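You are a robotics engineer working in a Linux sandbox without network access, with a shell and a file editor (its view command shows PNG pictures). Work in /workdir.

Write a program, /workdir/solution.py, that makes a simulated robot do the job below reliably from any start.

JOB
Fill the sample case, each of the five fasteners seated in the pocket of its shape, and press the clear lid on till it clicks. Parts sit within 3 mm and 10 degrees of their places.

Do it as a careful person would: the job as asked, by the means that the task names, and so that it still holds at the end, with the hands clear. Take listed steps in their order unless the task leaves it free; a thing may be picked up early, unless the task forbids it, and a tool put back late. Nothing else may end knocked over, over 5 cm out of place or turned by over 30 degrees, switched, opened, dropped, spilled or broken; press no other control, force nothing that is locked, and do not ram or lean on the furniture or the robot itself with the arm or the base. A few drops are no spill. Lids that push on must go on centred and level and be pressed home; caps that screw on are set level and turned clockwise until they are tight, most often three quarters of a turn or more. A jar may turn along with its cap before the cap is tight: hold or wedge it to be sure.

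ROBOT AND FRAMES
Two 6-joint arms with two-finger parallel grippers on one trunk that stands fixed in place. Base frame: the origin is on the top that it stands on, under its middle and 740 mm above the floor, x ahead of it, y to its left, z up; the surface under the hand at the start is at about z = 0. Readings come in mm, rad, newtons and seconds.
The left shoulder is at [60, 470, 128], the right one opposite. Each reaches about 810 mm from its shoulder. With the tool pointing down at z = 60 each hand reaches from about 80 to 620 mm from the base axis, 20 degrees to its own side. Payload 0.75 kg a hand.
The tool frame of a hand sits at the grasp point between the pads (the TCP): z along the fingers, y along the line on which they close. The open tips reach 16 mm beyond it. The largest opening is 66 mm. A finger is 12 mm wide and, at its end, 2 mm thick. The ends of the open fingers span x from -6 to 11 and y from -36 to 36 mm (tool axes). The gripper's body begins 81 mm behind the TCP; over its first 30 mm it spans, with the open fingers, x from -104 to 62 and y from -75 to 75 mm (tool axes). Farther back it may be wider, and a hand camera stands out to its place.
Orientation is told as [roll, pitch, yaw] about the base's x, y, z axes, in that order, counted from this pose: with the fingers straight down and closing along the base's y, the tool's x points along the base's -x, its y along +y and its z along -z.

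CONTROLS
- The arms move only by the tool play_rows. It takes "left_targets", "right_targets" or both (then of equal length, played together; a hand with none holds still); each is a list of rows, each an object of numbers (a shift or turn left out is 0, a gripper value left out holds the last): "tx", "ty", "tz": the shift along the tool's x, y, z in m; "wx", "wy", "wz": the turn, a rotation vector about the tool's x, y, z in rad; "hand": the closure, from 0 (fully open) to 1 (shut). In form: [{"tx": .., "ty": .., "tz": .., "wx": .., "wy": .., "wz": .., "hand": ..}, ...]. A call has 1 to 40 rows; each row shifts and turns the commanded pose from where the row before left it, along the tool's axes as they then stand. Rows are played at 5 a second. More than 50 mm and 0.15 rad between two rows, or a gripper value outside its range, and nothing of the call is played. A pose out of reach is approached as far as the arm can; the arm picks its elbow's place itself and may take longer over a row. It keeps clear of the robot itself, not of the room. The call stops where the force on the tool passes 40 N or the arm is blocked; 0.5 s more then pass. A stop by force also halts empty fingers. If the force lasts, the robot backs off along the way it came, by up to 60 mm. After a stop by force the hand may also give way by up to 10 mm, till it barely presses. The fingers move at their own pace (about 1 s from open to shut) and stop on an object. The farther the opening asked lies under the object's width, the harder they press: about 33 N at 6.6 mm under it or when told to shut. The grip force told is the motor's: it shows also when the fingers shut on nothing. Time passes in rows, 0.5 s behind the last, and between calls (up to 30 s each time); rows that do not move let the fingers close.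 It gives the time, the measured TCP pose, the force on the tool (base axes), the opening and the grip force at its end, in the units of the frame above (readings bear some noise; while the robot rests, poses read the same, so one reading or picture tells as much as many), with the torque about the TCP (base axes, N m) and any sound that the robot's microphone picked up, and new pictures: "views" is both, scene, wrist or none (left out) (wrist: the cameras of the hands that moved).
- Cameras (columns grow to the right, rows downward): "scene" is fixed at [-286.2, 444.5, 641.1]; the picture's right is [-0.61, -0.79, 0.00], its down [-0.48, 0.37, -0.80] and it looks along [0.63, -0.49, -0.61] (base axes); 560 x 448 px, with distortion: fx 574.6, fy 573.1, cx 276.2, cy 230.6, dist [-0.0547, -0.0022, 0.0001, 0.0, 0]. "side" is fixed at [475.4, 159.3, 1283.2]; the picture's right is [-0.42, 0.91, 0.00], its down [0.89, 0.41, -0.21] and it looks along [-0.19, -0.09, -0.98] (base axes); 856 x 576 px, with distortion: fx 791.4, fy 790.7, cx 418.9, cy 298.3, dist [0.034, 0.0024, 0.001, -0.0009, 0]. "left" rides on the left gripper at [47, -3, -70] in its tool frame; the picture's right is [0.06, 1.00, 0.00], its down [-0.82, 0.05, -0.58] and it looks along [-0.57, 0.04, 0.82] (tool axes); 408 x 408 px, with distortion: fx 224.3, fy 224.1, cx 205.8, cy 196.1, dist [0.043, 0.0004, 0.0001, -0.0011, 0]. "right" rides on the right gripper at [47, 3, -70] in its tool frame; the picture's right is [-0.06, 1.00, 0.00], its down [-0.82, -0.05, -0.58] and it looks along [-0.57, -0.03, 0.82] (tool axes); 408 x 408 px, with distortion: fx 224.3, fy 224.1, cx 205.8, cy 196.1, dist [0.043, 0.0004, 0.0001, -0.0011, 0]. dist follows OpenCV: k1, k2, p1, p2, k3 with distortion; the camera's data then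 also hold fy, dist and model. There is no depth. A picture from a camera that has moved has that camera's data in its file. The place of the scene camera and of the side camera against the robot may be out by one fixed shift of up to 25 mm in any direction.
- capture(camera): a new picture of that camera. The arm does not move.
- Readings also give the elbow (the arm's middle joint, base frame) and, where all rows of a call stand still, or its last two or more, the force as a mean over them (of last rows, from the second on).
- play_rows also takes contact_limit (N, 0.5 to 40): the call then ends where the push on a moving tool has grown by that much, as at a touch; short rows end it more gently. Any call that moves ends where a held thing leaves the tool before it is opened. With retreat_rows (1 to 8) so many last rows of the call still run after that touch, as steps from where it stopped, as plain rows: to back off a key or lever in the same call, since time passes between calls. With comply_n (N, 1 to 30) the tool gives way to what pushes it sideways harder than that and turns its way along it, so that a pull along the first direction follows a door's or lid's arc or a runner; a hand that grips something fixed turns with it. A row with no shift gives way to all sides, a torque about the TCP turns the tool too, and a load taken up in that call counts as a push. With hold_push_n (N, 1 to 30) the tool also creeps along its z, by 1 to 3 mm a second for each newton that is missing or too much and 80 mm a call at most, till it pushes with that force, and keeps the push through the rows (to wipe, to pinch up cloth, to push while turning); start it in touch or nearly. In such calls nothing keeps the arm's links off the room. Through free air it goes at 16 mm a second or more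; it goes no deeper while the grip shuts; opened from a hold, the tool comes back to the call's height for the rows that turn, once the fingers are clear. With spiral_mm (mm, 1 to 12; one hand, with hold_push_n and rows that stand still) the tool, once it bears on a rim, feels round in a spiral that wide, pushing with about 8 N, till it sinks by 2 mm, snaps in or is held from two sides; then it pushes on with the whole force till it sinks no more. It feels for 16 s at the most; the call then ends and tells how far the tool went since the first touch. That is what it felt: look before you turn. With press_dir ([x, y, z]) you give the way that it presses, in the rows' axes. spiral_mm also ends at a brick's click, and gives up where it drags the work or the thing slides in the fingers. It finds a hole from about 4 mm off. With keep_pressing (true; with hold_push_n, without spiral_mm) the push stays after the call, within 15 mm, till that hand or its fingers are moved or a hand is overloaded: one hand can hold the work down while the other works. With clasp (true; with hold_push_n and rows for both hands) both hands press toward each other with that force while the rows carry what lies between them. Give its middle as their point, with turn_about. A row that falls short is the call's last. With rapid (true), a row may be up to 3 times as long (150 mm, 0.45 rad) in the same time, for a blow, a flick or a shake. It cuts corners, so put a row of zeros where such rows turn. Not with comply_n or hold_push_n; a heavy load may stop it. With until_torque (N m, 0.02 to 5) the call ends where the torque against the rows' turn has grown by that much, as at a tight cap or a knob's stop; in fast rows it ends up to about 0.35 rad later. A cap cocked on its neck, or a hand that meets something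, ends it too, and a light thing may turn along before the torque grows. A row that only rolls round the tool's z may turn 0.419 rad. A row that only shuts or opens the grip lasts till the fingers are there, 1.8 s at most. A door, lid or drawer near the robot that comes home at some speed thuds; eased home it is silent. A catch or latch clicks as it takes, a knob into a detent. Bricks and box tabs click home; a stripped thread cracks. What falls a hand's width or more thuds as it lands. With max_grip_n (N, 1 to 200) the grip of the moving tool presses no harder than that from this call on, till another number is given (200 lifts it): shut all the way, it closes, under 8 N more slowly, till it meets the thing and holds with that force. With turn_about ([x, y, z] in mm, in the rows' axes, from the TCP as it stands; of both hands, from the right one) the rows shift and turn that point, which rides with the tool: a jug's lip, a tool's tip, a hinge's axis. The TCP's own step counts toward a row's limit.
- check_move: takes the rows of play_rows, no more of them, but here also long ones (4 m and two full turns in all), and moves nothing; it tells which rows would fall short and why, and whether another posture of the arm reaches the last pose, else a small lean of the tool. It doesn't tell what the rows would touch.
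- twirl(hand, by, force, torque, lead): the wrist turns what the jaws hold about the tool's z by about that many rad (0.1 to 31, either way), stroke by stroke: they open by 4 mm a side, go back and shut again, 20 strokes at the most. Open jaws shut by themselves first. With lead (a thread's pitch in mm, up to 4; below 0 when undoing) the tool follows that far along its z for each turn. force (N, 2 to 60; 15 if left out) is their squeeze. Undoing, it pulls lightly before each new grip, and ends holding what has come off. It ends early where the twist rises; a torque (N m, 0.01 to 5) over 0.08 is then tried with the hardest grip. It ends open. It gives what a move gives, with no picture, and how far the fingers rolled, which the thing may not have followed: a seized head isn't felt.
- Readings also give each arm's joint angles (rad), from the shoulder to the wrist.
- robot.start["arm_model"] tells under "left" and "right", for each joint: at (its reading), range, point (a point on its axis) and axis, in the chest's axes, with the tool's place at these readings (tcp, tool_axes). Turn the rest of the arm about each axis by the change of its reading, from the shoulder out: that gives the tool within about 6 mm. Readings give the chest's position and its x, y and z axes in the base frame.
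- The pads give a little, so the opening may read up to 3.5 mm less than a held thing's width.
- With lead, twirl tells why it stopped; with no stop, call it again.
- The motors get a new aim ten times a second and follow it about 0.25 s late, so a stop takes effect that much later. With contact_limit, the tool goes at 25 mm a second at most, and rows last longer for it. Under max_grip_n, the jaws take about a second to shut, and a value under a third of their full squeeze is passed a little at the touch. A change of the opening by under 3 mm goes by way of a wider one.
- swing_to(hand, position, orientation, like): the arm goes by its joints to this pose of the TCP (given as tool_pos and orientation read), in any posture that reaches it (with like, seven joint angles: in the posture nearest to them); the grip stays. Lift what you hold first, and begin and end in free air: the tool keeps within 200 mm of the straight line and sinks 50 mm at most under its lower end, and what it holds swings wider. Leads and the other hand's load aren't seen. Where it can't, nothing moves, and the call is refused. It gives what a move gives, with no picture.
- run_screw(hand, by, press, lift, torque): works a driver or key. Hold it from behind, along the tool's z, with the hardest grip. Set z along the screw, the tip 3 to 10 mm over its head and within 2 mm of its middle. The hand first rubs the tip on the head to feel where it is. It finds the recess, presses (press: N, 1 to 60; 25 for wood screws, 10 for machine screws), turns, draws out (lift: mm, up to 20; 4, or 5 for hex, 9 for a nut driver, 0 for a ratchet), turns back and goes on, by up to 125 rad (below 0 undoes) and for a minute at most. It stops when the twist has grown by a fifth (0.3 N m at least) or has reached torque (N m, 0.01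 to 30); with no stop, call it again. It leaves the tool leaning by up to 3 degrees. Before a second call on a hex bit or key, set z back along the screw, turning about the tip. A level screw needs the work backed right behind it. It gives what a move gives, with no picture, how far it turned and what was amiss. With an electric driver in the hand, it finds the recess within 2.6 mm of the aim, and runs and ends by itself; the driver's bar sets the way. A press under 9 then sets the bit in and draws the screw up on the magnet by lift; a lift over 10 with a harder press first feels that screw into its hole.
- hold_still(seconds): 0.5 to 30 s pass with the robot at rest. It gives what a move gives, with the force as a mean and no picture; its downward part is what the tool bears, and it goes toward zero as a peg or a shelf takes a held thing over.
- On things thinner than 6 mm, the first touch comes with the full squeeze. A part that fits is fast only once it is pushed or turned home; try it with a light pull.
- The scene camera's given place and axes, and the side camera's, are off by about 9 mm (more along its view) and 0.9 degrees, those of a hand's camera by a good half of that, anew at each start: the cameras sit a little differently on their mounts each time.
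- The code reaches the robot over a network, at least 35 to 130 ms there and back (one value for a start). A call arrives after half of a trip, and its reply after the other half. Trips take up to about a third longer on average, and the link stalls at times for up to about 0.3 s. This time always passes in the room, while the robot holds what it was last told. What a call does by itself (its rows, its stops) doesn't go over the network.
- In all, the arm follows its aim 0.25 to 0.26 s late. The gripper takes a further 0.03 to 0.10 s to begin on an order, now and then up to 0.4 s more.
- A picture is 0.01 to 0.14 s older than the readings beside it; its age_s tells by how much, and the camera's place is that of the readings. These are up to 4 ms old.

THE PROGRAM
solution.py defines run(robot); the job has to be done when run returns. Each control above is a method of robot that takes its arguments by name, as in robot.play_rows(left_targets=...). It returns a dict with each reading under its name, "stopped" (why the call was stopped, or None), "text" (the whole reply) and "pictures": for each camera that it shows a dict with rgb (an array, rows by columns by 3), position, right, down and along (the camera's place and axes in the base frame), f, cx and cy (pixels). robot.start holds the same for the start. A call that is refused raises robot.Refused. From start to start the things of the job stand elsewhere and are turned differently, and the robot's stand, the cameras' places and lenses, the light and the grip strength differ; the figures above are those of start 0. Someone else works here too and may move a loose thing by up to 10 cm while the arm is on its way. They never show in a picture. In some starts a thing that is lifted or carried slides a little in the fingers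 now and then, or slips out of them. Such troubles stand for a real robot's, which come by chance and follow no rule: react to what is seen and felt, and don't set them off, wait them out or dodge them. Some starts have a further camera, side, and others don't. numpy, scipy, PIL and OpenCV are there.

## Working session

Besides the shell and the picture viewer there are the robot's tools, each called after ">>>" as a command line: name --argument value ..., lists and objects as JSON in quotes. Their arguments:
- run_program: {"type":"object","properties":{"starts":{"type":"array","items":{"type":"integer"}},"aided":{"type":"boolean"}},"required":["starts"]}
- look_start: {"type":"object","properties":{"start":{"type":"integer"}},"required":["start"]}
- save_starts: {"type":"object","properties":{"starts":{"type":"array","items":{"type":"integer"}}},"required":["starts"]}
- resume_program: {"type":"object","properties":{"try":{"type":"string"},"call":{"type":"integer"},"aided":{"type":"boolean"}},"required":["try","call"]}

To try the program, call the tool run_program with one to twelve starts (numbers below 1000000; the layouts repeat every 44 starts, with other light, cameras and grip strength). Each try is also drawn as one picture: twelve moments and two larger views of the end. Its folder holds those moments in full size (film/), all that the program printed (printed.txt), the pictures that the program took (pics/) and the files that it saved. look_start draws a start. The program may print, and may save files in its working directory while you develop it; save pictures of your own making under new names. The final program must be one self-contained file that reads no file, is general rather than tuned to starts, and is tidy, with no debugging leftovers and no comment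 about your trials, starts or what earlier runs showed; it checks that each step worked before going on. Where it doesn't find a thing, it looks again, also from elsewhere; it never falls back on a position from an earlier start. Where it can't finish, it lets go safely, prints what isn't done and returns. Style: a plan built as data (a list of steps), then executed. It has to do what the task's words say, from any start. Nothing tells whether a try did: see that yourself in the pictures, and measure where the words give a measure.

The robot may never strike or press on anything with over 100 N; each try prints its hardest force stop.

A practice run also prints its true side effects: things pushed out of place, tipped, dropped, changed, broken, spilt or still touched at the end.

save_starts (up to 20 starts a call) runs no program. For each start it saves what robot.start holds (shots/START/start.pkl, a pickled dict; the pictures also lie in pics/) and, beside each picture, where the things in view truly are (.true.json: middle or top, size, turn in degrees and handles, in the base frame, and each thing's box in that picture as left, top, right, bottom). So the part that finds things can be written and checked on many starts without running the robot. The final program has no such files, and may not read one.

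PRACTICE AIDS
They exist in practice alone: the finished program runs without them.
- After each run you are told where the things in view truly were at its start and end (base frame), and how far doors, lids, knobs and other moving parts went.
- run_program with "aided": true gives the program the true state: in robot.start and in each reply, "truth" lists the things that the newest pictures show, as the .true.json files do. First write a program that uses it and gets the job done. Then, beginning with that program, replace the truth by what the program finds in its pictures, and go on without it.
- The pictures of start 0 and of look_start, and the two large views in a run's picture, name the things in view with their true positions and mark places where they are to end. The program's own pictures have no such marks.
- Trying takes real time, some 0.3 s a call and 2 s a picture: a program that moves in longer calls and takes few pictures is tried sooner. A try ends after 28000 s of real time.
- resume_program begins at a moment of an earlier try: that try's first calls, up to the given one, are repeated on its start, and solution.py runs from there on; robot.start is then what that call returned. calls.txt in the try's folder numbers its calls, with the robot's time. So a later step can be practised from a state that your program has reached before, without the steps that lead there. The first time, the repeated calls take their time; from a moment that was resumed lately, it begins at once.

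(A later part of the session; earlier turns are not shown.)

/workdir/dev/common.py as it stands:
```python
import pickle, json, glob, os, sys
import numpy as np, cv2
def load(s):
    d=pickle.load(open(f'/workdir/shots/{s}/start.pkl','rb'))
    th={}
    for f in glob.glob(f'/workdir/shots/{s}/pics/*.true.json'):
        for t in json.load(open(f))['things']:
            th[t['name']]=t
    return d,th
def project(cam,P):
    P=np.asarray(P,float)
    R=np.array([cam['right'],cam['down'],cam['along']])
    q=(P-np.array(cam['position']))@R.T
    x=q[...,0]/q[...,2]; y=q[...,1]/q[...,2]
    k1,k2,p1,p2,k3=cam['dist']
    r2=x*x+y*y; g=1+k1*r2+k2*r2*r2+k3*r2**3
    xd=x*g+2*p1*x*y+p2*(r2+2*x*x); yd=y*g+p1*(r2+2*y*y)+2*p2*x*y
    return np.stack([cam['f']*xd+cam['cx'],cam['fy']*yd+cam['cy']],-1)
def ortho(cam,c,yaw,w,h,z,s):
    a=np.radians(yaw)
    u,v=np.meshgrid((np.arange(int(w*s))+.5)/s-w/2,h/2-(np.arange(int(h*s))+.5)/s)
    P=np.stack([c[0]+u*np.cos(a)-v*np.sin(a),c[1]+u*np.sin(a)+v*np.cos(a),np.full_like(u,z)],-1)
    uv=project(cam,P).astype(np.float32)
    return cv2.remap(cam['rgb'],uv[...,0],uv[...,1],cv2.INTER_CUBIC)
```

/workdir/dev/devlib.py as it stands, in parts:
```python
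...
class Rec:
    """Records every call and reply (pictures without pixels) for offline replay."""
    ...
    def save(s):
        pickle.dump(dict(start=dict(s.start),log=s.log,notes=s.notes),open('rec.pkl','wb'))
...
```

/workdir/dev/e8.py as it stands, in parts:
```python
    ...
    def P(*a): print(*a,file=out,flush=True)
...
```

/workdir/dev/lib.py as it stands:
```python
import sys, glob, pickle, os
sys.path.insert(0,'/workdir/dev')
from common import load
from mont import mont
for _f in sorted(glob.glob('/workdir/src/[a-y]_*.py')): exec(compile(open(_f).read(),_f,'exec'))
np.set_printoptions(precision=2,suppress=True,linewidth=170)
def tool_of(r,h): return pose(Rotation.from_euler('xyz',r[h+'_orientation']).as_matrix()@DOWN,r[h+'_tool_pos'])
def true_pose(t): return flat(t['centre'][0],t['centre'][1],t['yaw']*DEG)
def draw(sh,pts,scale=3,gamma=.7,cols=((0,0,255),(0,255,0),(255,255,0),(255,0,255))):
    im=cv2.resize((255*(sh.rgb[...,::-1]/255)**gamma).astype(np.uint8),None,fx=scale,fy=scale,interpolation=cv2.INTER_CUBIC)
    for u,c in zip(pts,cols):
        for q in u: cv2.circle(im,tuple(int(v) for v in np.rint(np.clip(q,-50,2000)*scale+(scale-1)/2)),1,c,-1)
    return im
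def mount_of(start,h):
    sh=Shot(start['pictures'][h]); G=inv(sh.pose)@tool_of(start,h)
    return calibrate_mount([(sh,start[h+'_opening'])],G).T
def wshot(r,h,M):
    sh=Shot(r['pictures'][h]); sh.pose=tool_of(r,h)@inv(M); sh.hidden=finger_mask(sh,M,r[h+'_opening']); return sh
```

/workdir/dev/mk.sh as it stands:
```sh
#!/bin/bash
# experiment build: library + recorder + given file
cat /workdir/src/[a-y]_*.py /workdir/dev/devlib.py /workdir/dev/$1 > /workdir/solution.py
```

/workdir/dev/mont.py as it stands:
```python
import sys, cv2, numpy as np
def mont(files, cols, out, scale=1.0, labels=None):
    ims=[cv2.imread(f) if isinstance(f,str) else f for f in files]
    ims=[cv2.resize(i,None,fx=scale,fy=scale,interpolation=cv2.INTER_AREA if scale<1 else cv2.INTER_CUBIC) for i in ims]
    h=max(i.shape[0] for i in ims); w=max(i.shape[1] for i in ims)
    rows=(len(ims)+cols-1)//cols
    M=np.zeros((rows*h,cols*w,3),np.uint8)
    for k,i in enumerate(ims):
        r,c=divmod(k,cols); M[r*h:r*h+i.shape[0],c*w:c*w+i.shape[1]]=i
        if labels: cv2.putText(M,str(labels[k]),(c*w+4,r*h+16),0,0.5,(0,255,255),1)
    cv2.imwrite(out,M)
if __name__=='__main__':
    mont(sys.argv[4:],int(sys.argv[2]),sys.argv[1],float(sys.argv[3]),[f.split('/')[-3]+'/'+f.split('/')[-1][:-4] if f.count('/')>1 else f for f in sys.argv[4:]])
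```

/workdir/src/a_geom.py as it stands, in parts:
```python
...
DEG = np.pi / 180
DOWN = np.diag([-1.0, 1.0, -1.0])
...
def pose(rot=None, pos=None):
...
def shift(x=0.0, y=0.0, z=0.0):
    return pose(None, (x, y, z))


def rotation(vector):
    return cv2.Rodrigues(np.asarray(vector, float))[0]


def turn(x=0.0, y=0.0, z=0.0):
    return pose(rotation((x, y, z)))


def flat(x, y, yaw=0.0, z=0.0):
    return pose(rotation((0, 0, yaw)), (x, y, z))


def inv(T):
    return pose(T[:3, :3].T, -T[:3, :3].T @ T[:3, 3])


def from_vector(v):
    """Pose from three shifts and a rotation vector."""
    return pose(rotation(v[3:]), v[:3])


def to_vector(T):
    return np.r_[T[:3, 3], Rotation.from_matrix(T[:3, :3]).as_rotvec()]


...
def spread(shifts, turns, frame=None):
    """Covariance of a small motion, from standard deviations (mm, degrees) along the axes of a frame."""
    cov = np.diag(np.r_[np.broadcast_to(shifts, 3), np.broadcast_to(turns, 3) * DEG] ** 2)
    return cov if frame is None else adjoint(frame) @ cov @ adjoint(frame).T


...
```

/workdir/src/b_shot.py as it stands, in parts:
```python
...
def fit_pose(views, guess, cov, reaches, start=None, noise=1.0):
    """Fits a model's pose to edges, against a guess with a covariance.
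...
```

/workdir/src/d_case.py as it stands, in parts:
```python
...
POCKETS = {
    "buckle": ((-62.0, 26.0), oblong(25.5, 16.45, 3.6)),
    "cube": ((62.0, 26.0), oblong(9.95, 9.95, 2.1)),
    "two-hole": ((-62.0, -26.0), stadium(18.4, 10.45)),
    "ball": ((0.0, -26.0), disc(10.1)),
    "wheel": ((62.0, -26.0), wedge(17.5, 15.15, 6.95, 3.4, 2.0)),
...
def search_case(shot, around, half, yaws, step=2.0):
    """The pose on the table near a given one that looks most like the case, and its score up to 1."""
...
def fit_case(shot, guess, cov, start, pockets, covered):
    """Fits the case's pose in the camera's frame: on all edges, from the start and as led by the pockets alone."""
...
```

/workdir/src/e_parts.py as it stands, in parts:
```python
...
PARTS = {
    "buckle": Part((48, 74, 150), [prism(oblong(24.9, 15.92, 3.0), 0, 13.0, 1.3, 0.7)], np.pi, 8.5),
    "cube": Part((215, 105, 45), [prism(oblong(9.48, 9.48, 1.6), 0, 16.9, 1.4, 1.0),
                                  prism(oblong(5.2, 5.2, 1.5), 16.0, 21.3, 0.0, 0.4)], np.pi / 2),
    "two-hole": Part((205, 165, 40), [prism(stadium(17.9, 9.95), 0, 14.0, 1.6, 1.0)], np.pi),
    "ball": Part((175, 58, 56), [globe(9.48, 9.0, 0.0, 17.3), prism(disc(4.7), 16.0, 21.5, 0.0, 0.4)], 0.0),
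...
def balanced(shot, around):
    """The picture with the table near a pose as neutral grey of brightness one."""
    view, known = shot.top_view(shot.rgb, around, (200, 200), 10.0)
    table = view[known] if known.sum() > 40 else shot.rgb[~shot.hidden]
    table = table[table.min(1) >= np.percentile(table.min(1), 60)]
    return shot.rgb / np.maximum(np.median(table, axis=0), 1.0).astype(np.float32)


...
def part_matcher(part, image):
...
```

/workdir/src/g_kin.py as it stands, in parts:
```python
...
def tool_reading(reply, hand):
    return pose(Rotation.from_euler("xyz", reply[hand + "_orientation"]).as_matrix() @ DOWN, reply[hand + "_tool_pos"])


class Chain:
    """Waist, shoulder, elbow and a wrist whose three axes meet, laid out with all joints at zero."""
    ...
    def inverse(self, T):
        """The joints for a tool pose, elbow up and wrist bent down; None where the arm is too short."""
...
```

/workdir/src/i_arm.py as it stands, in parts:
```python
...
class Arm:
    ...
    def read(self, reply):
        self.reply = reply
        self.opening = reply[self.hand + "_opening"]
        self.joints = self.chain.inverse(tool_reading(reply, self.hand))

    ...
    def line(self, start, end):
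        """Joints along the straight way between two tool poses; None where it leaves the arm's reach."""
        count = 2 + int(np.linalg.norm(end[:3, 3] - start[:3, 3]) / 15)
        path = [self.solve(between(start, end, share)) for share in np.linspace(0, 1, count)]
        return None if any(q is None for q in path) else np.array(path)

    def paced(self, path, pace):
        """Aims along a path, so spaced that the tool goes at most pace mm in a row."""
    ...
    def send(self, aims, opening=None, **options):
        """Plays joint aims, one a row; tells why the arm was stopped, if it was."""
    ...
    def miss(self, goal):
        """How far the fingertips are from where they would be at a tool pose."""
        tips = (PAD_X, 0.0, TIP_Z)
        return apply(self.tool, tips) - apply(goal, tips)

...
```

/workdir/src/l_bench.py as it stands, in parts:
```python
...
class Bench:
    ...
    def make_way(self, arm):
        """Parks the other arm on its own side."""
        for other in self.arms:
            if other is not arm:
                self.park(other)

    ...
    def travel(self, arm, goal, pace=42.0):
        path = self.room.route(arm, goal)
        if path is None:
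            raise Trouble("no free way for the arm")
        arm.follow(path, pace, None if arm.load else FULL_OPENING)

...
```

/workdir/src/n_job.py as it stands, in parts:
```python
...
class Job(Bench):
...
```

```bash
cd /workdir && grep -v "near" runs/013_start2/exp.txt | sed 's/  */ /g' | cut -c1-190
```

```text
cube picked t=33 17.8 [-0.27 0.19 -0.41 0.16 -0.37 0.08] 1.0 70
 hover True True 0.96 pred [ 3.7 -0.37 64.93 -0.02 -0.26 -0.07] seen [ 4.13 -0.36 65.28 -0.17 0.31 -0.15] F [-7.8, 1.0, -0.4]
 25 True True 1.00 pred [ 1.08 0.94 25.02 0.3 -0.16 -0.03] seen [ 1.07 0.87 25.22 0.24 0.08 0.12] F [2.1, -0.4, 2.8]
 trial 0.0 True 0 at [ 0.27 0.16 6.97 -0.27 0. 0.35]
 down True True 0.93 pred [-0.08 0.41 1.08 -0.11 0.14 0.39] seen [ 0.11 0.35 0.97 -0.1 0.02 0.43] F [-1.4, -0.1, 9.9]
 trial 0.7 False 6 at [-0.1 0.34 6.38 0.11 0.24 0.29]
 down True True 1.00 pred [-0.12 1.45 2.91 0.38 0.3 0.44] seen [0.21 1.47 2.97 0.41 0.39 0.48] F [-1.5, 0.7, 9.0]
 trial 1.1 False 6 at [ 0.01 1.36 7.24 0.02 0.04 -0.12]
 down True True 1.00 pred [-1.1 1.79 3.88 0.42 0.45 0.04] seen [-1.15 1.59 3.96 0.37 0.51 0.02] F [-2.8, -0.2, 11.9]
 trial 1.5 False 6 at [ 2.65 -2.61 5.25 -0.82 0.1 -0.54]
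 down True True 1.00 pred [ 0.51 0.25 1.44 -0.02 0.62 -0.49] seen [ 0.44 0.26 1.5 -0.01 0.68 -0.41] F [1.5, 0.0, 7.1]
 trial 2.0 False 6 at [ 0.35 1.75 6.18 -0.06 -0.15 0.08]
 down True True 1.00 pred [-0.06 2.4 4.1 0.1 -0.09 0.33] seen [-0.29 2.45 4.1 -0.12 -0.22 0.8 ] F [-1.8, 2.0, 15.4]
 trial 2.5 True 0 at [-2.21 1.5 6.48 0.25 -0.1 0.05]
 down True True 1.00 pred [-1.56 1.45 4.01 0.47 -0.22 0.36] seen [-1.46 1.36 3.97 0.39 -0.37 0.35] F [-3.4, -0.3, 15.3]
 trial 0.0 False 6 at [-1.44 0.1 5.78 0.23 0.16 0.16]
 down True True 1.00 pred [-0.3 0.91 2.99 0.39 0.44 0.07] seen [-0.47 0.95 3.07 0.48 0.49 -0.03] F [-2.6, 0.0, 11.1]
buckle picked t=138 30.8 [-0.84 0.2 0.84 0.57 -0.35 0.03] 0.9786096256684492 183
 hover True True 0.84 pred [ 3.78 -2.11 64.83 -0.32 0.23 -0.04] seen [ 4.08 -1.29 63.12 -1.07 2.3 -0.53] F [6.0, -0.5, 0.0]
 25 True True 0.81 pred [ 0.91 -0.87 26.78 -0.37 -0.07 -0.05] seen [ 0.88 -0.83 26.62 -0.38 -0.39 0.02] F [1.8, -0.7, 4.3]
 trial 0.0 False 6 at [-0.2 1.34 5.17 0.36 -0.06 -0.33]
 down True True 1.00 pred [ 0.52 0.89 2.88 0.31 -0.16 -0.19] seen [0.1 1.02 3.11 1.44 0.07 0.2 ] F [-4.8, -2.2, 17.9]
 trial 0.7 True 2 at [-0.52 -0.45 6.11 -0.21 0.14 -0.11]
 down True True 1.00 pred [-0.13 0.09 0.21 0.1 -0.35 0.06] seen [ 0.08 0.22 0.35 0.35 -0.94 0.15] F [-0.9, 0.4, 8.5]
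 trial 1.1 False 6 at [ 1.87 -0.51 5.71 0.23 -0.22 -0.19]
 down True True 0.81 pred [ 0.81 -0.05 1.63 0.26 -0.66 -0.03] seen [ 2.45 0.07 1.65 0.13 -1.94 -0. ] F [-6.0, -0.7, 10.9]
 trial 1.5 True 3 at [ 0.16 -1.48 6.48 0.1 0.27 -0.03]
 down True True 0.87 pred [ 0.5 -0.53 0.67 0.4 0. 0.22] seen [ 0.97 -0.45 0.61 0.07 -1.13 0.13] F [-1.0, 0.3, 9.1]
 trial 2.0 False 6 at [-2.64 1.29 7.43 0.4 -0.1 0.04]
 down True True 0.99 pred [-1.79 0.67 3.52 0.58 -0.19 0.11] seen [-2.01 1.4 3.8 0.9 1.34 -0.28] F [-4.9, -2.3, 22.2]
 trial 2.5 True 1 at [-1.13 2.13 6.68 0.02 -0.08 0.33]
 down True True 0.98 pred [ 0.1 1.18 3.61 -0.26 -0.35 0.78] seen [ 0.01 1.26 3.77 -0.03 -0.41 0.8 ] F [-5.5, -1.9, 21.3]
 trial 0.0 False 6 at [ 0.22 0.39 6.46 -0.01 0.13 -0.05]
 down True True 0.98 pred [ 1.14 0.94 3.25 0.39 -0.26 0.24] seen [ 0.97 0.69 3.28 0.43 -0.27 0.26] F [-5.7, -0.4, 18.0]
two-hole picked t=235 18.8 [-0.93 -0.03 1.26 -0.69 1.81 -0.22] 0.945054945054945 86
 hover True True 0.95 pred [-4.13 2.06 65.72 0.2 -0.12 -0.3 ] seen [-3.84 2.63 66.1 0.42 0.15 -0.25] F [6.4, -0.9, 0.9]
 25 True True 0.92 pred [-0.3 0.66 26.05 0.22 0.17 0.4 ] seen [-0.13 0.85 26.35 0.28 0.43 0.76] F [0.9, -1.5, 3.2]
 trial 0.0 False 6 at [-1.42 0.27 6.83 -0.31 0.34 0. ]
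 down True True 0.85 pred [-1.65 0.34 2.14 -0.18 0.39 -0.35] seen [-1.68 0.72 2.86 0.43 0.91 0.69] F [-4.9, 2.4, 22.7]
 trial 0.7 False 6 at [-2.26 0.2 6.97 -0.15 0.35 -0.23]
 down True True 0.79 pred [-2.38 0.1 3.56 -0.28 0.46 -0.09] seen [-2.32 0.14 3.77 -0.18 0.72 -0.04] F [-8.2, 1.1, 26.1]
 trial 1.1 False 6 at [ 0.17 0.09 6.49 -0.21 0.15 -0.06]
 down True True 0.87 pred [-0.96 -0.9 3.8 -0.39 0.66 0.48] seen [-0.85 -0.85 3.89 -0.3 0.98 0.6 ] F [-4.9, -1.5, 23.6]
 trial 1.5 False 6 at [-2.47 -0.11 6.64 -0.27 0.12 0.46]
 down True True 0.76 pred [-3.55 -0.7 4.03 -0.63 0.65 -0.17] seen [-4.03 -0.52 3.94 -0.79 0.24 0.8 ] F [-4.4, -0.7, 23.8]
 trial 2.0 True 1 at [ 0.78 1.97 7.17 -0.24 0.02 0.42]
 down True True 0.73 pred [-1.04 0.87 4.17 -0.55 0.55 -0.2 ] seen [-0.83 1.01 4.07 -0.59 0.57 -0.09] F [-5.3, 0.9, 31.4]
 trial 2.5 True 1 at [-0.36 2.72 5.88 -0.15 0.06 -0.06]
 down True True 0.77 pred [-1.36 1.53 4.18 -0.38 0.53 -0.4 ] seen [-1.38 1.29 4.11 -0.37 0.53 -0.32] F [-3.4, 1.2, 24.0]
 trial 0.0 False 6 at [ 0.77 -0.52 7.58 0.16 -0.18 -0.59]
 down True True 0.81 pred [-0.91 -1.09 4.07 -0.32 0.43 0.43] seen [-1.13 -1.19 4.11 -0.32 0.57 0.55] F [-3.6, -1.1, 27.3]
wheel picked t=330 32.8 [ 0.18 -0.22 1.17 0.09 -0.51 -0.07] 0.9917355371900827 120
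 hover True False 0.92 pred [-0.03 -2.39 66.68 0.04 0.14 -0.13] seen [-0.2 -2.63 65.35 1.37 -0.07 -0.33] F [-6.2, 1.8, -1.2]
 25 True False 0.95 pred [-0.49 0.22 24.89 -0.15 0.13 -0.05] seen [-0.56 0.51 24.17 0.54 -0.06 0. ] F [3.9, -1.0, -1.0]
 trial 0.0 True 0 at [ 0.06 0.02 5.39 -0.25 -0.25 0.31]
 down True True 0.98 pred [ 1.04 0.22 4.91 -0.07 -0.77 0.28] seen [ 1.12 0.67 4.77 -0.1 -0.73 0.05] F [-2.8, 0.4, 19.3]
 trial 0.7 True 4 at [-0.41 0.02 5.9 -0. -0.11 0.03]
 down True True 0.99 pred [ 0.61 0.17 4.71 0.23 -0.63 -0.16] seen [ 0.63 0.22 4.7 0.04 -0.46 -0.3 ] F [-3.1, 1.3, 17.7]
 trial 1.1 False 6 at [ 1.09 -0.63 7.31 -0.25 -0.29 -0.02]
 down True True 0.99 pred [ 1.86 -1.82 4.4 -0.11 -0.52 -0.62] seen [ 1.68 0.09 4.51 -0.47 -0.42 -0.53] F [-3.2, 0.1, 14.3]
 trial 1.5 False 6 at [ 2.39 0.63 6.7 0.15 -0.17 0.18]
 down True True 0.99 pred [ 1.71 0.08 3.72 0.17 -0.45 0.1 ] seen [ 1.69 0.37 3.98 -0.23 -0.45 0.07] F [-4.6, -0.3, 15.4]
 trial 2.0 False 6 at [-1.43 -2.2 6.44 0.14 0.33 0.11]
 down True True 1.00 pred [ 0.13 -1.24 1.83 0.38 -0.06 0.26] seen [-0.34 -0.63 1.69 0.34 -0.03 0.25] F [1.3, -1.1, 3.4]
 trial 2.5 False 6 at [-4.01 0.34 6.21 -0.23 0.26 0.23]
 down True True 0.99 pred [-3.51 1.88 4.45 0.29 -0.02 0.26] seen [-3.08 1.9 4.48 0.35 0.03 0.39] F [-5.3, 1.8, 14.3]
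 trial 0.0 False 6 at [ 0.33 0.95 6.26 0.26 -0.25 0.14]
 down True True 1.00 pred [ 0.56 0.12 2.65 0.44 -0.47 0.23] seen [ 0.56 0.24 2.77 0.28 -0.59 0.19] F [-4.3, 1.4, 13.3]
ball picked t=438 17.3 [ 2.03 -0.12 -0.29 -0.67 -1.95 0. ] 1.0 50
 hover True True 1.00 pred [-5.25 0.5 66.58 0.18 -0.25 -0.64] seen [-5.14 0.23 66.67 -0.02 -0.36 -0.66] F [6.7, -2.0, -0.3]
 25 True True 1.00 pred [-0.23 0.16 25.67 0.08 0.02 0.11] seen [-0.22 0.26 25.73 -0.09 -0.01 0.08] F [0.3, -0.3, 3.2]
 trial 0.0 False 6 at [ 0.12 -0.13 6.89 -0.15 -0.15 -0.52]
 down True True 1.00 pred [-0.48 1.33 0.11 0.15 -0.05 -0.53] seen [-0.39 1.61 0.23 0.16 -0.36 -0.55] F [-0.4, 0.6, 11.7]
 trial 0.7 False 6 at [ 0.9 -0.75 6.69 -0.11 -0.12 -0.15]
 down True True 1.00 pred [-0.19 -0.4 0.46 -0.36 0.02 0.02] seen [-0.1 -0.23 0.48 -0.33 -0.03 0.01] F [0.7, 0.5, 12.6]
 trial 1.1 False 6 at [-1.47 -1.1 7.28 -0.22 0.11 -0.18]
 down True True 1.00 pred [-1.28 -1.19 0.6 -0.09 0.43 0.11] seen [-1.25 -1.32 0.59 -0.18 0.46 0.11] F [-2.0, 0.1, 14.1]
 trial 1.5 True 4 at [ 0.89 1.08 6.69 -0.02 0.07 -0.25]
 down True True 1.00 pred [ 0.29 -0.04 0.38 -0.22 0.46 -0.01] seen [ 0.22 0.05 0.41 -0.22 0.33 0.03] F [1.0, 0.0, 11.6]
 trial 2.0 True 1 at [-1.15 -1.44 7.42 0.16 -0.23 0.36]
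 down True True 1.00 pred [-3.09 -0.95 0.7 0.01 -0.08 0.13] seen [-2.9 -0.99 0.72 0.06 -0.17 0.1 ] F [0.7, -0.2, 11.0]
 trial 2.5 True 0 at [ 0.21 -2.3 6.59 -0.07 0.14 0.35]
 down True True 1.00 pred [-0.63 -0.96 0.68 -0.08 0.17 0.63] seen [-0.47 -0.88 0.71 -0.03 0.09 0.59] F [-3.1, 1.0, 10.4]
 trial 0.0 True 4 at [-0.22 0.09 7.13 0.28 0.19 -0.08]
 down True True 1.00 pred [-1.31 -1. 0.61 0.03 0.57 0.39] seen [-1.39 -0.93 0.63 0.09 0.53 0.39] F [-0.2, -0.9, 10.9]
```

View /workdir/runs/013_start2/film.png

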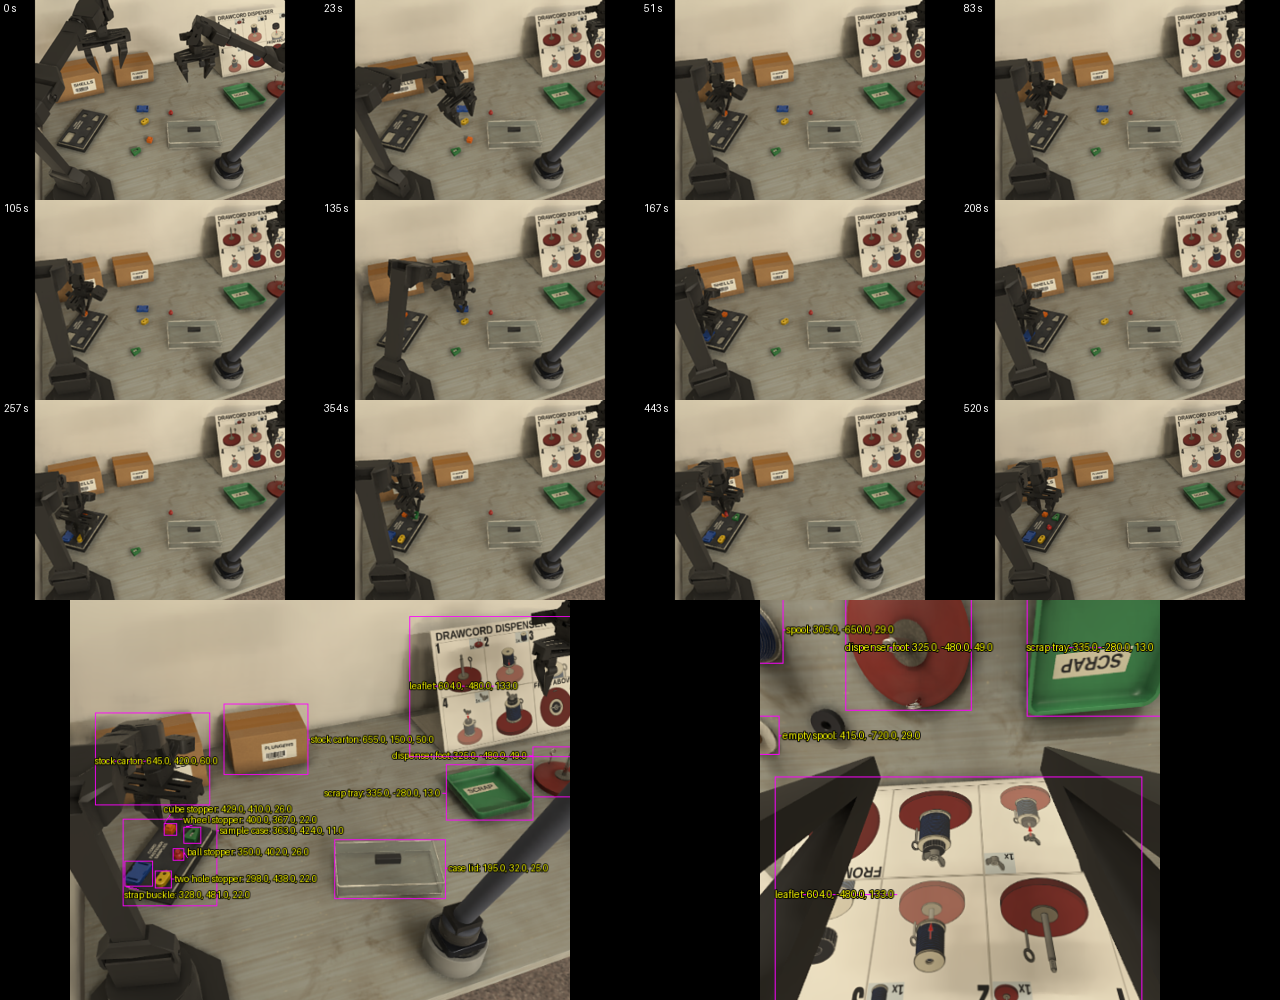

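```bash
cd /workdir && cat > dev/rec.py <<'E'
from lib import *
exec(open('/workdir/dev/devlib.py').read())
def rec(run): return pickle.load(open(f'/workdir/runs/{run}/rec.pkl','rb'))
def pics(R):
    return [(i+1,h,p) for i,(n,kw,r) in enumerate(R['log']) if isinstance(r,dict) for h,p in (r.get('pictures') or {}).items()]
def bgr(p,g=.7): return (255*(p['rgb'][...,::-1]/255)**g).astype(np.uint8)
E
python - <<'E'
import sys; sys.path.insert(0,'/workdir/dev')
from rec import *
R=rec('013_start2'); P=pics(R); print(len(P))
sel=[6,7,8,11,23,24,30,33,45,54,67,87]
mont([bgr(P[k][2]) for k in sel],4,'view/a.png',0.9,[f'{k}:{P[k][0]}' for k in sel])
E
```

```text
109
```

View /workdir/view/a.png

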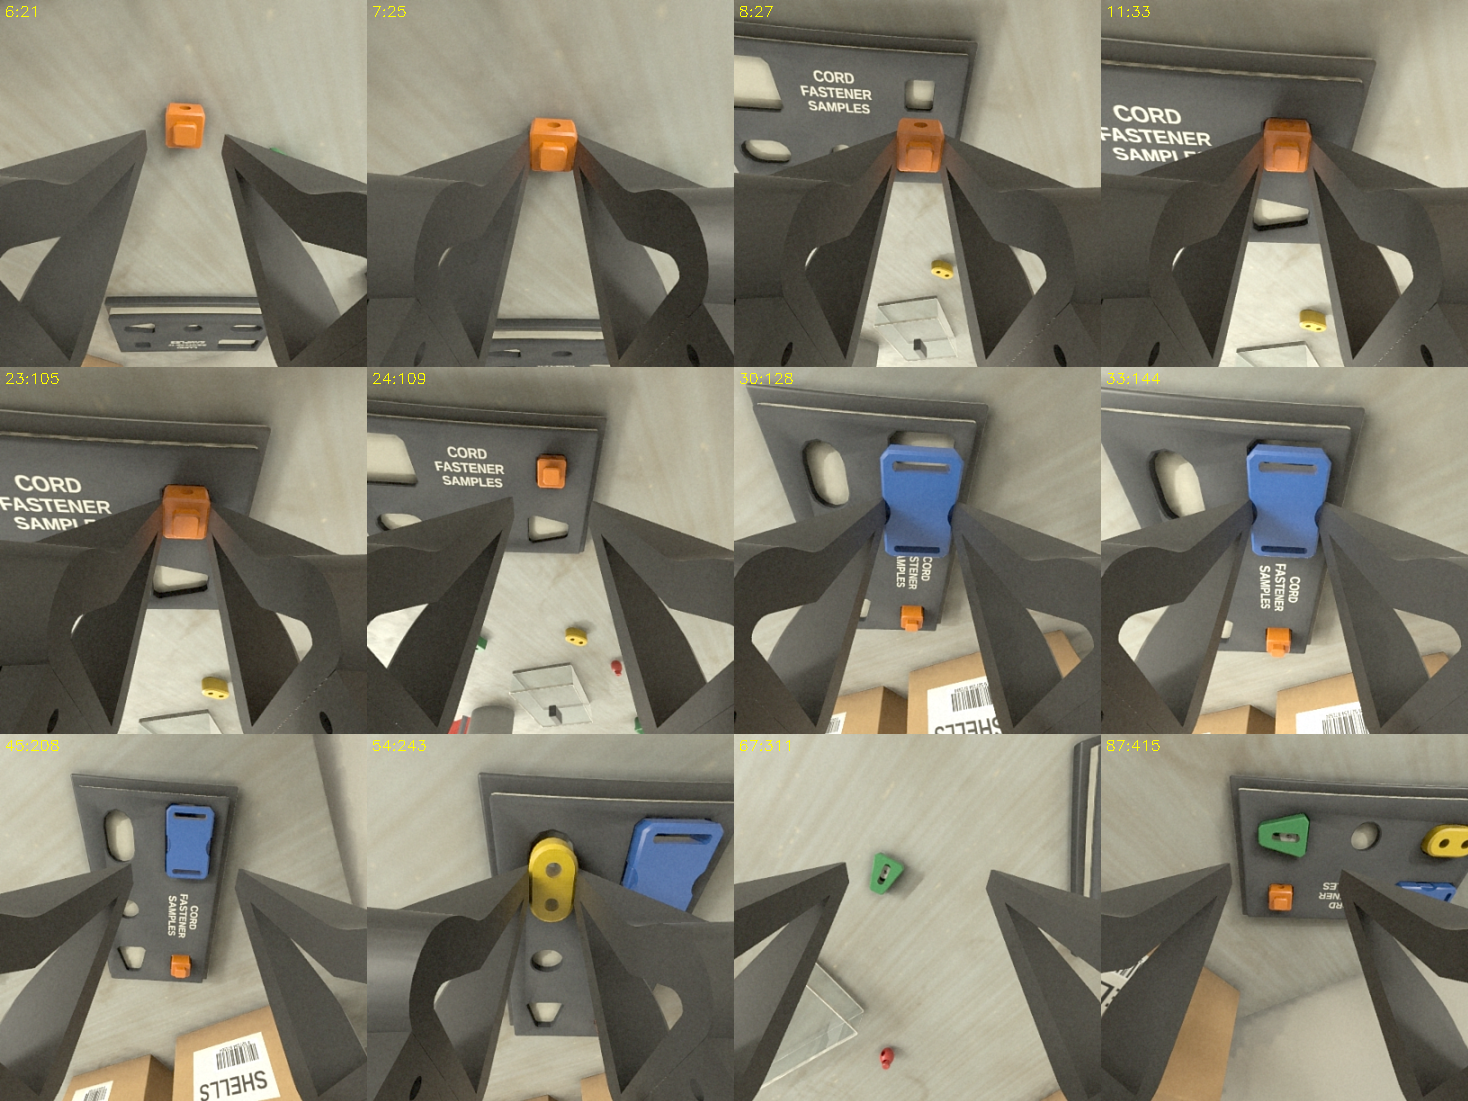

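```bash
cd /workdir && cat >> dev/rec.py <<'E'
class Replay:
    """Feeds recorded replies back to a program; raises EOFError when the calls differ or run out."""
    class Refused(Exception): pass
    def __init__(s,R,strict=True): s.start=R['start']; s.log=R['log']; s.i=0; s.strict=strict
    def __getattr__(s,name):
        def call(**kw):
            if s.i>=len(s.log): raise EOFError('end')
            n,k,r=s.log[s.i]
            if n!=name or (s.strict and set(k)!=set(kw)): raise EOFError(f'call {s.i+1}: {n} {list(k)} vs {name} {list(kw)}')
            s.i+=1
            if isinstance(r,str): raise s.Refused(r)
            return r
        return call
def aims(R,h):
    """(call, aims per row, joints after) by dead reckoning"""
    C=Chain(R['start'],h); T=tool_reading(R['start'],h); out=[]
    for i,(n,kw,r) in enumerate(R['log']):
        if n=='play_rows' and h+'_targets' in kw:
            qs=[]
            for row in kw[h+'_targets']:
                T=T@from_vector(np.array([row.get(k,0) for k in ('tx','ty','tz','wx','wy','wz')])*[1000,1000,1000,1,1,1]); qs.append(C.inverse(T))
            out.append((i+1,np.array(qs),C.inverse(tool_reading(r,h)),r))
            if r['stopped']: T=tool_reading(r,h)
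    return C,out
E
python - <<'E'
import sys; sys.path.insert(0,'/workdir/dev')
from rec import *
R=rec('013_start2'); P=pics(R); st=R['start']; M=mount_of(st,'left')
for k,names in ((24,['cube']),(45,['cube','buckle']),(87,['cube','wheel']),(108,['ball'])):
    r=R['log'][P[k][0]-1][2]; sh=wshot(r,'left',M); T,sc=search_case(sh,flat(364,425,-35*DEG),(40,40),np.arange(-8,8.1,1)*DEG)
    G=inv(sh.pose)@T
    for _ in range(3): f=fit_case(sh,G,spread(10,5),G,[p for p in POCKETS if p not in names],None); G=f.T
    for n in names:
        best=max((fit_pose([(sh,np.eye(4),part_matcher(PARTS[n],balanced(sh,T)))],G@shift(*POCKETS[n][0],16),spread((.5,.5,3),1),(6,4,3,2)),),key=lambda f:f.good)
        print(k,n,'%.2f %.2f'%(f.share,best.share),to_vector(inv(G@shift(*POCKETS[n][0],0))@best.T)[:3])
np.set_printoptions(precision=0,suppress=True,linewidth=170)
C,A=aims(R,'left')
for a,b in zip(A,A[1:]):
    if 36<=b[0]<=70: print(b[0],len(b[1]),'daim',(b[1][-1]-a[1][-1])*1e3,'dq',(b[2]-a[2])*1e3,'lead',(b[1][-1]-b[2])*1e3)
E
```

```text
24 cube 0.96 0.91 [ 0.28 -0.1  16.53]
45 cube 0.95 0.75 [ 0.12 -0.24 19.39]
45 buckle 0.95 1.00 [ 0.89 -0.21 16.03]
87 cube 0.75 0.83 [-0.2   0.04 18.16]
87 wheel 0.75 0.99 [-0.12 -0.49 17.33]
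108 ball 0.69 0.94 [ 0.    0.19 11.18]
36 1 daim [  1.   2. -16.  10.  10.  -1.] dq [ 4.  0. -1. -2.  2.  4.] lead [-3. -2. -5.  2. -2. -3.]
37 1 daim [0. 0. 0. 0. 0. 0.] dq [ 0.  0. -1.  0.  1.  0.] lead [-3. -2. -4.  2. -3. -3.]
38 1 daim [-10.   1.  17.   9. -13.  -7.] dq [ -4.  -1.   8.  12. -14.  -3.] lead [-9.  0.  6. -1. -3. -7.]
39 1 daim [ -1.   2. -18. -10.  16.  -4.] dq [ -8.   1.  -5.   0.  13. -19.] lead [ -2.   1.  -8. -12.  -0.   8.]
40 1 daim [ 12.   1.   0.  -3. -13.  22.] dq [10.  1. -1. -9. -8. 24.] lead [-0.  1. -6. -6. -6.  5.]
41 1 daim [ -8.   0.  15.  12.  11. -16.] dq [-1.  2.  2.  8.  5. -7.] lead [-7. -1.  8. -2.  0. -4.]
42 1 daim [ -2. -19.   0. -10. -10.  -2.] dq [ -4.  -0.   1.  -4.  -1. -10.] lead [ -5. -20.   6.  -8.  -9.   4.]
43 1 daim [  7.  -2. -15.   1.  -1.  15.] dq [ 3. -1. -1. -3. -5. 15.] lead [ -1. -20.  -8.  -5.  -5.   3.]
44 4 daim [  0.  32.  24.   0. -24.  -0.] dq [  1.   6.   4.   1. -15.   2.] lead [ -2.   5.  12.  -6. -14.   0.]
45 1 daim [0. 0. 0. 0. 0. 0.] dq [-0. -0.  1. -0. -0. -0.] lead [ -1.   5.  12.  -6. -13.   1.]
46 4 daim [ -0. -46. -35.  -0.  57.   1.] dq [  1. -19. -18.  -1.  42.   1.] lead [ -3. -21.  -5.  -6.   1.  -0.]
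47 2 daim [ -7.  33.  22.  11. -27. -20.] dq [ -3.  10.   7.   9. -19. -17.] lead [-8.  2.  9. -4. -6. -3.]
48 1 daim [  0.   6.   0. -12.   0.  11.] dq [-2.  6.  0. -8. -0.  9.] lead [-6.  1.  9. -9. -6.  0.]
49 1 daim [  7. -18.  -0.  10.   0. -11.] dq [ 5. -2.  3. -0. -1. -3.] lead [ -4. -16.   6.   1.  -4.  -8.]
50 1 daim [ -9.   1. -17.   3.   9.  -1.] dq [-5. -0. -5.  5.  8. -7.] lead [ -8. -15.  -5.  -0.  -4.  -2.]
51 1 daim [0. 0. 0. 0. 0. 0.] dq [-2.  0. -1.  3.  1. -1.] lead [ -6. -15.  -4.  -3.  -5.  -1.]
52 1 daim [  9.  19.  16. -13. -15.  15.] dq [  4.   1.   6.  -9. -15.  13.] lead [-1.  4.  7. -6. -5.  1.]
53 1 daim [  0.   2. -17.  11.  16. -12.] dq [  0.   4.  -6.   8.  12. -11.] lead [-1.  1. -5. -4. -1.  1.]
54 1 daim [ -0. -20.  17. -12. -12.  14.] dq [ 1.  0. -1. -7. -2. 13.] lead [ -2. -19.  13.  -9. -11.   2.]
55 1 daim [ -1.  -3.   3.   9.  -2. -13.] dq [ 1. -1.  7.  1. -5. -3.] lead [ -4. -20.   9.   0.  -7.  -8.]
56 1 daim [ -6.  -2. -18.   2.  12.  -3.] dq [-3. -1. -3.  4.  5. -7.] lead [ -7. -22.  -6.  -2.  -0.  -4.]
57 1 daim [ 1. -1. -1. -9. -9. 11.] dq [-0. -1. -4. -3.  1.  2.] lead [ -7. -22.  -2.  -9. -10.   5.]
58 5 daim [  0.  33.  25.   0. -27.  -0.] dq [ -0.   3.   9.  -4. -21.   4.] lead [ -6.   9.  14.  -5. -16.   1.]
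59 1 daim [0. 0. 0. 0. 0. 0.] dq [ 0. -0.  0. -0. -0.  0.] lead [ -6.   9.  13.  -5. -16.   0.]
60 4 daim [ -0. -45. -35.  -0.  57.   0.] dq [ -2. -12. -21.   1.  47.  -1.] lead [ -5. -24.  -1.  -6.  -5.   1.]
61 2 daim [  7.  22.  35.  12. -37.  -9.] dq [  8.   1.  17.   8. -29.  -2.] lead [ -5.  -3.  17.  -2. -13.  -6.]
62 1 daim [-10.   4.   4. -10.   1.  -0.] dq [-4.  1.  8. -7. -5. -4.] lead [-12.  -0.  13.  -4.  -8.  -3.]
63 1 daim [0. 0. 0. 0. 0. 0.] dq [-0. -0.  1. -0. -1. -0.] lead [-11.   0.  11.  -4.  -7.  -2.]
64 1 daim [ -0.   2. -16.  11.   9.  12.] dq [-3.  6. -7.  8. 11. 11.] lead [-8. -4.  2. -1. -9. -2.]
65 1 daim [  8. -21.  19. -11. -18. -13.] dq [ -1.  -1.   7.  -1. -17. -17.] lead [  0. -24.  14. -10.  -9.   2.]
66 1 daim [  4.  -3. -17.  -3.  16.  17.] dq [ 5. -5. -3. -6. 13. 15.] lead [ -1. -23.  -0.  -7.  -7.   4.]
67 1 daim [ -7.  19.   0.  11. -13. -11.] dq [ -2.  -3.  -1.  10. -10.  -9.] lead [ -6.  -1.   2.  -6. -10.   2.]
68 1 daim [  1.   4.  15. -13.  13.  11.] dq [-1.  0. 10. -6. -1. 10.] lead [ -4.   3.   7. -12.   3.   3.]
69 1 daim [  6.   4. -22.   1.   6. -13.] dq [ 6.  7. -7. -9. 14. -5.] lead [-5.  0. -7. -2. -5. -5.]
70 4 daim [  0.  12.  22.   0. -29.  -0.] dq [ -0.   4.   3.  -2. -25.   1.] lead [-5.  8. 12. -1. -9. -6.]
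```

```bash
cd /workdir && cat > dev/e9.py <<'E'
def run(robot):
    R=Rec(robot); J=Job(R); rng=np.random.default_rng(2); arm=J.arms[0]; out=[]
    J.make_way(arm)
    def step(goal,pace,gain=1.0):
        path=arm.line(arm.tool,goal); arm.send(arm.paced(path-path[0]+arm.aim,pace))
    def err(goal,B): return np.r_[B.T@arm.miss(goal),to_vector(inv(goal)@arm.tool)[3:]/DEG]
    for rr,lean in ((240,0),(380,0),(500,0),(560,20)):
        for rep in range(5):
            for name in ('vert','diag','diag3','diagr','repeat'):
                az=rng.uniform(-50,-40)*DEG; r=rr+rng.uniform(-10,10); B=rotation((0,0,az))
                goal=shift(60+r*np.cos(az),470+r*np.sin(az),85)@turn(z=az+rng.uniform(-.4,.4))@pose(DOWN)@turn(y=-lean*DEG)
                def at(z,t=0,q=0): return shift(*(B@(q,t,z)))@goal
                first={'vert':at(55),'repeat':at(55),'diag':at(55,16),'diag3':at(55,16),'diagr':at(55,16,10)}[name]
                J.travel(arm,first)
                if name=='vert': seq=[(at(22),10),(at(6),4),(at(0),1.5)]
                if name=='diag': seq=[(at(22,8),10),(at(6,3),4),(at(0),1.5)]
                if name=='diag3': seq=[(at(22,9),10),(at(9,4.5),4),(at(3.5,1.8),1.5),(at(0),0.8)]
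                if name=='diagr': seq=[(at(22,9,7),10),(at(9,4.5,3.5),4),(at(3.5,1.8,1.4),1.5),(at(0),0.8)]
                if name=='repeat': seq=[(at(22),10),(at(0),3)]
                for g,p in seq: step(g,p)
                if name=='repeat':
                    for k in range(2):
                        path=arm.line(at(22,6),goal); path=path-arm.joints+arm.aim
                        arm.send(np.r_[arm.paced(np.array([arm.aim,path[0]]),12),arm.paced(path,3)])
                        out.append((rr,name+str(k),err(goal,B)))
                else: out.append((rr,name,err(goal,B)))
    pickle.dump(out,open('out.pkl','wb')); R.save()
E
bash dev/mk.sh e9.py
```

```text
(no output)
```

>>> run_program --starts '[39,40]' --aided true

```text
start 39: the program ran to its end; ended at 793 s after 460 calls; force stops 0; side effects: none; picture: runs/014_start39/film.png
truly, at the start (base frame, mm): sample case middle [280.0, 261.0, 11.0], turned -94.0 degrees; two-hole stopper middle [197.0, 31.0, 7.0], turned 29.0 degrees; ball stopper middle [414.0, 125.0, 11.0], turned -75.0 degrees; wheel stopper middle [162.0, 285.0, 7.0], turned 36.0 degrees; strap buckle middle [266.0, 56.0, 7.0], turned -7.0 degrees; cube stopper middle [143.0, 172.0, 11.0], turned 136.0 degrees; case lid middle [450.0, 270.0, 25.0], turned 74.0 degrees; spool middle [305.0, -550.0, 29.0], turned -90.0 degrees; dispenser foot middle [325.0, -380.0, 49.0], turned -90.0 degrees; empty spool middle [415.0, -620.0, 29.0], turned -90.0 degrees; leaflet middle [604.0, -380.0, 133.0], turned -90.0 degrees; scrap tray middle [335.0, -180.0, 13.0], turned -90.0 degrees; stock carton middle [655.0, 250.0, 50.0], turned -93.0 degrees; stock carton middle [645.0, 520.0, 60.0], turned -88.0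 degrees
truly, at the end (base frame, mm): sample case middle [280.0, 261.0, 11.0], turned -94.0 degrees; two-hole stopper middle [197.0, 31.0, 7.0], turned 29.0 degrees; ball stopper middle [414.0, 125.0, 11.0], turned -75.0 degrees; wheel stopper middle [162.0, 285.0, 7.0], turned 36.0 degrees; strap buckle middle [266.0, 56.0, 7.0], turned -7.0 degrees; cube stopper middle [143.0, 172.0, 11.0], turned 136.0 degrees; case lid middle [450.0, 270.0, 25.0], turned 74.0 degrees; spool middle [305.0, -550.0, 29.0], turned -90.0 degrees; dispenser foot middle [325.0, -380.0, 49.0], turned -90.0 degrees; empty spool middle [415.0, -620.0, 29.0], turned -90.0 degrees; leaflet middle [604.0, -380.0, 133.0], turned -90.0 degrees; scrap tray middle [335.0, -180.0, 13.0], turned -90.0 degrees; stock carton middle [655.0, 250.0, 50.0], turned -93.0 degrees

start 40: the program ran to its end; ended at 813 s after 460 calls; force stops 0; side effects: none; picture: runs/014_start40/film.png
truly, at the start (base frame, mm): sample case middle [260.0, 267.0, 11.0], turned -46.0 degrees; two-hole stopper middle [399.0, 50.0, 7.0], turned -56.0 degrees; ball stopper middle [277.0, 22.0, 11.0], turned 64.0 degrees; wheel stopper middle [413.0, 489.0, 7.0], turned 122.0 degrees; strap buckle middle [129.0, 37.0, 7.0], turned -161.0 degrees; cube stopper middle [333.0, 68.0, 11.0], turned 4.0 degrees; case lid middle [468.0, 257.0, 25.0], turned -77.0 degrees; spool middle [305.0, -550.0, 29.0], turned -90.0 degrees; dispenser foot middle [325.0, -380.0, 49.0], turned -90.0 degrees; empty spool middle [415.0, -620.0, 29.0], turned -90.0 degrees; leaflet middle [604.0, -380.0, 133.0], turned -90.0 degrees; scrap tray middle [335.0, -180.0, 13.0], turned -90.0 degrees; stock carton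 middle [645.0, 520.0, 60.0], turned -88.0 degrees; stock carton middle [655.0, 250.0, 50.0], turned -93.0 degrees
truly, at the end (base frame, mm): sample case middle [260.0, 267.0, 11.0], turned -46.0 degrees; two-hole stopper middle [399.0, 50.0, 7.0], turned -56.0 degrees; ball stopper middle [277.0, 22.0, 11.0], turned 64.0 degrees; wheel stopper middle [413.0, 489.0, 7.0], turned 122.0 degrees; strap buckle middle [129.0, 37.0, 7.0], turned -161.0 degrees; cube stopper middle [333.0, 68.0, 11.0], turned 4.0 degrees; case lid middle [478.0, 199.0, 25.0], turned -77.0 degrees; spool middle [305.0, -550.0, 29.0], turned -90.0 degrees; dispenser foot middle [325.0, -380.0, 49.0], turned -90.0 degrees; empty spool middle [415.0, -620.0, 29.0], turned -90.0 degrees; leaflet middle [604.0, -380.0, 133.0], turned -90.0 degrees; scrap tray middle [335.0, -180.0, 13.0], turned -90.0 degrees; stock carton middle [655.0, 250.0, 50.0], turned -93.0 degrees
```

```bash
cd /workdir && cat > dev/an9.py <<'E'
import pickle,numpy as np,sys
np.set_printoptions(precision=2,suppress=True,linewidth=160)
o=sum((pickle.load(open(f'runs/{r}/out.pkl','rb')) for r in sys.argv[1:]),[])
keys=[]
for x in o:
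    if x[:2] not in keys: keys.append(x[:2])
for k in sorted(keys,key=lambda k:(k[1],k[0])):
    e=np.array([x[2] for x in o if x[:2]==k]); print(str(k).ljust(18),'mean',e[:,:3].mean(0),'sd',e[:,:3].std(0),'rms xy %.2f'%np.sqrt((e[:,:2]**2).sum(1).mean()),'rot',np.sqrt((e[:,3:]**2).mean(0)))
E
python dev/an9.py 014_start39 014_start40
```

```text
(240, 'diag')      mean [-0.13  0.05 -0.36] sd [0.59 0.57 0.71] rms xy 0.83 rot [0.15 0.15 0.21]
(380, 'diag')      mean [-0.4   0.05 -0.46] sd [0.58 0.47 0.82] rms xy 0.85 rot [0.13 0.24 0.18]
(500, 'diag')      mean [-0.77  0.24  1.82] sd [1.08 0.52 4.45] rms xy 1.44 rot [0.32 0.61 0.19]
(560, 'diag')      mean [-0.82  0.15  0.3 ] sd [0.68 0.82 3.22] rms xy 1.35 rot [0.14 0.37 0.14]
(240, 'diag3')     mean [-0.1  -0.21 -0.28] sd [0.62 1.18 0.98] rms xy 1.36 rot [0.15 0.1  0.16]
(380, 'diag3')     mean [-0.36 -0.23  0.07] sd [0.74 0.87 0.75] rms xy 1.22 rot [0.15 0.25 0.16]
(500, 'diag3')     mean [-0.6  -0.02 -0.24] sd [1.1  0.63 1.1 ] rms xy 1.41 rot [0.08 0.32 0.11]
(560, 'diag3')     mean [-0.54  0.   -0.47] sd [0.61 0.6  0.93] rms xy 1.01 rot [0.12 0.15 0.12]
(240, 'diagr')     mean [-0.4   0.11 -0.3 ] sd [0.64 0.69 0.46] rms xy 1.03 rot [0.09 0.27 0.17]
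(380, 'diagr')     mean [-0.22 -0.05 -0.47] sd [0.64 0.91 1.22] rms xy 1.13 rot [0.11 0.29 0.13]
(500, 'diagr')     mean [-0.46  0.24 -1.77] sd [1.14 0.54 4.11] rms xy 1.36 rot [0.09 0.45 0.24]
(560, 'diagr')     mean [-0.36 -0.24  0.06] sd [0.86 0.75 2.44] rms xy 1.22 rot [0.14 0.31 0.13]
(240, 'repeat0')   mean [0.33 0.97 0.33] sd [0.52 0.67 0.67] rms xy 1.33 rot [0.12 0.17 0.2 ]
(380, 'repeat0')   mean [-0.07  0.63  0.41] sd [0.63 0.92 0.95] rms xy 1.28 rot [0.14 0.14 0.22]
(500, 'repeat0')   mean [0.22 1.4  1.36] sd [0.91 1.07 3.05] rms xy 1.99 rot [0.15 0.35 0.12]
(560, 'repeat0')   mean [0.09 0.22 0.46] sd [0.7  0.9  1.26] rms xy 1.16 rot [0.16 0.18 0.17]
(240, 'repeat1')   mean [-0.54 -0.16  0.32] sd [0.57 0.92 0.75] rms xy 1.22 rot [0.1  0.09 0.14]
(380, 'repeat1')   mean [0.12 0.28 0.11] sd [0.9  0.53 0.68] rms xy 1.08 rot [0.12 0.19 0.18]
(500, 'repeat1')   mean [-0.11  0.18 -0.5 ] sd [0.44 0.66 1.96] rms xy 0.82 rot [0.1  0.19 0.2 ]
(560, 'repeat1')   mean [-0.36 -0.25 -1.55] sd [0.62 0.68 2.1 ] rms xy 1.02 rot [0.1  0.24 0.13]
(240, 'vert')      mean [-0.16 -0.05 -0.29] sd [0.76 0.43 0.73] rms xy 0.89 rot [0.13 0.12 0.29]
(380, 'vert')      mean [-0.19 -0.08 -0.33] sd [0.36 0.71 0.66] rms xy 0.82 rot [0.14 0.14 0.12]
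(500, 'vert')      mean [-0.21 -0.61  1.9 ] sd [1.03 0.74 3.22] rms xy 1.42 rot [0.14 0.59 0.24]
(560, 'vert')      mean [-0.8  -1.02  2.14] sd [0.62 0.63 3.97] rms xy 1.56 rot [0.18 0.53 0.21]
```

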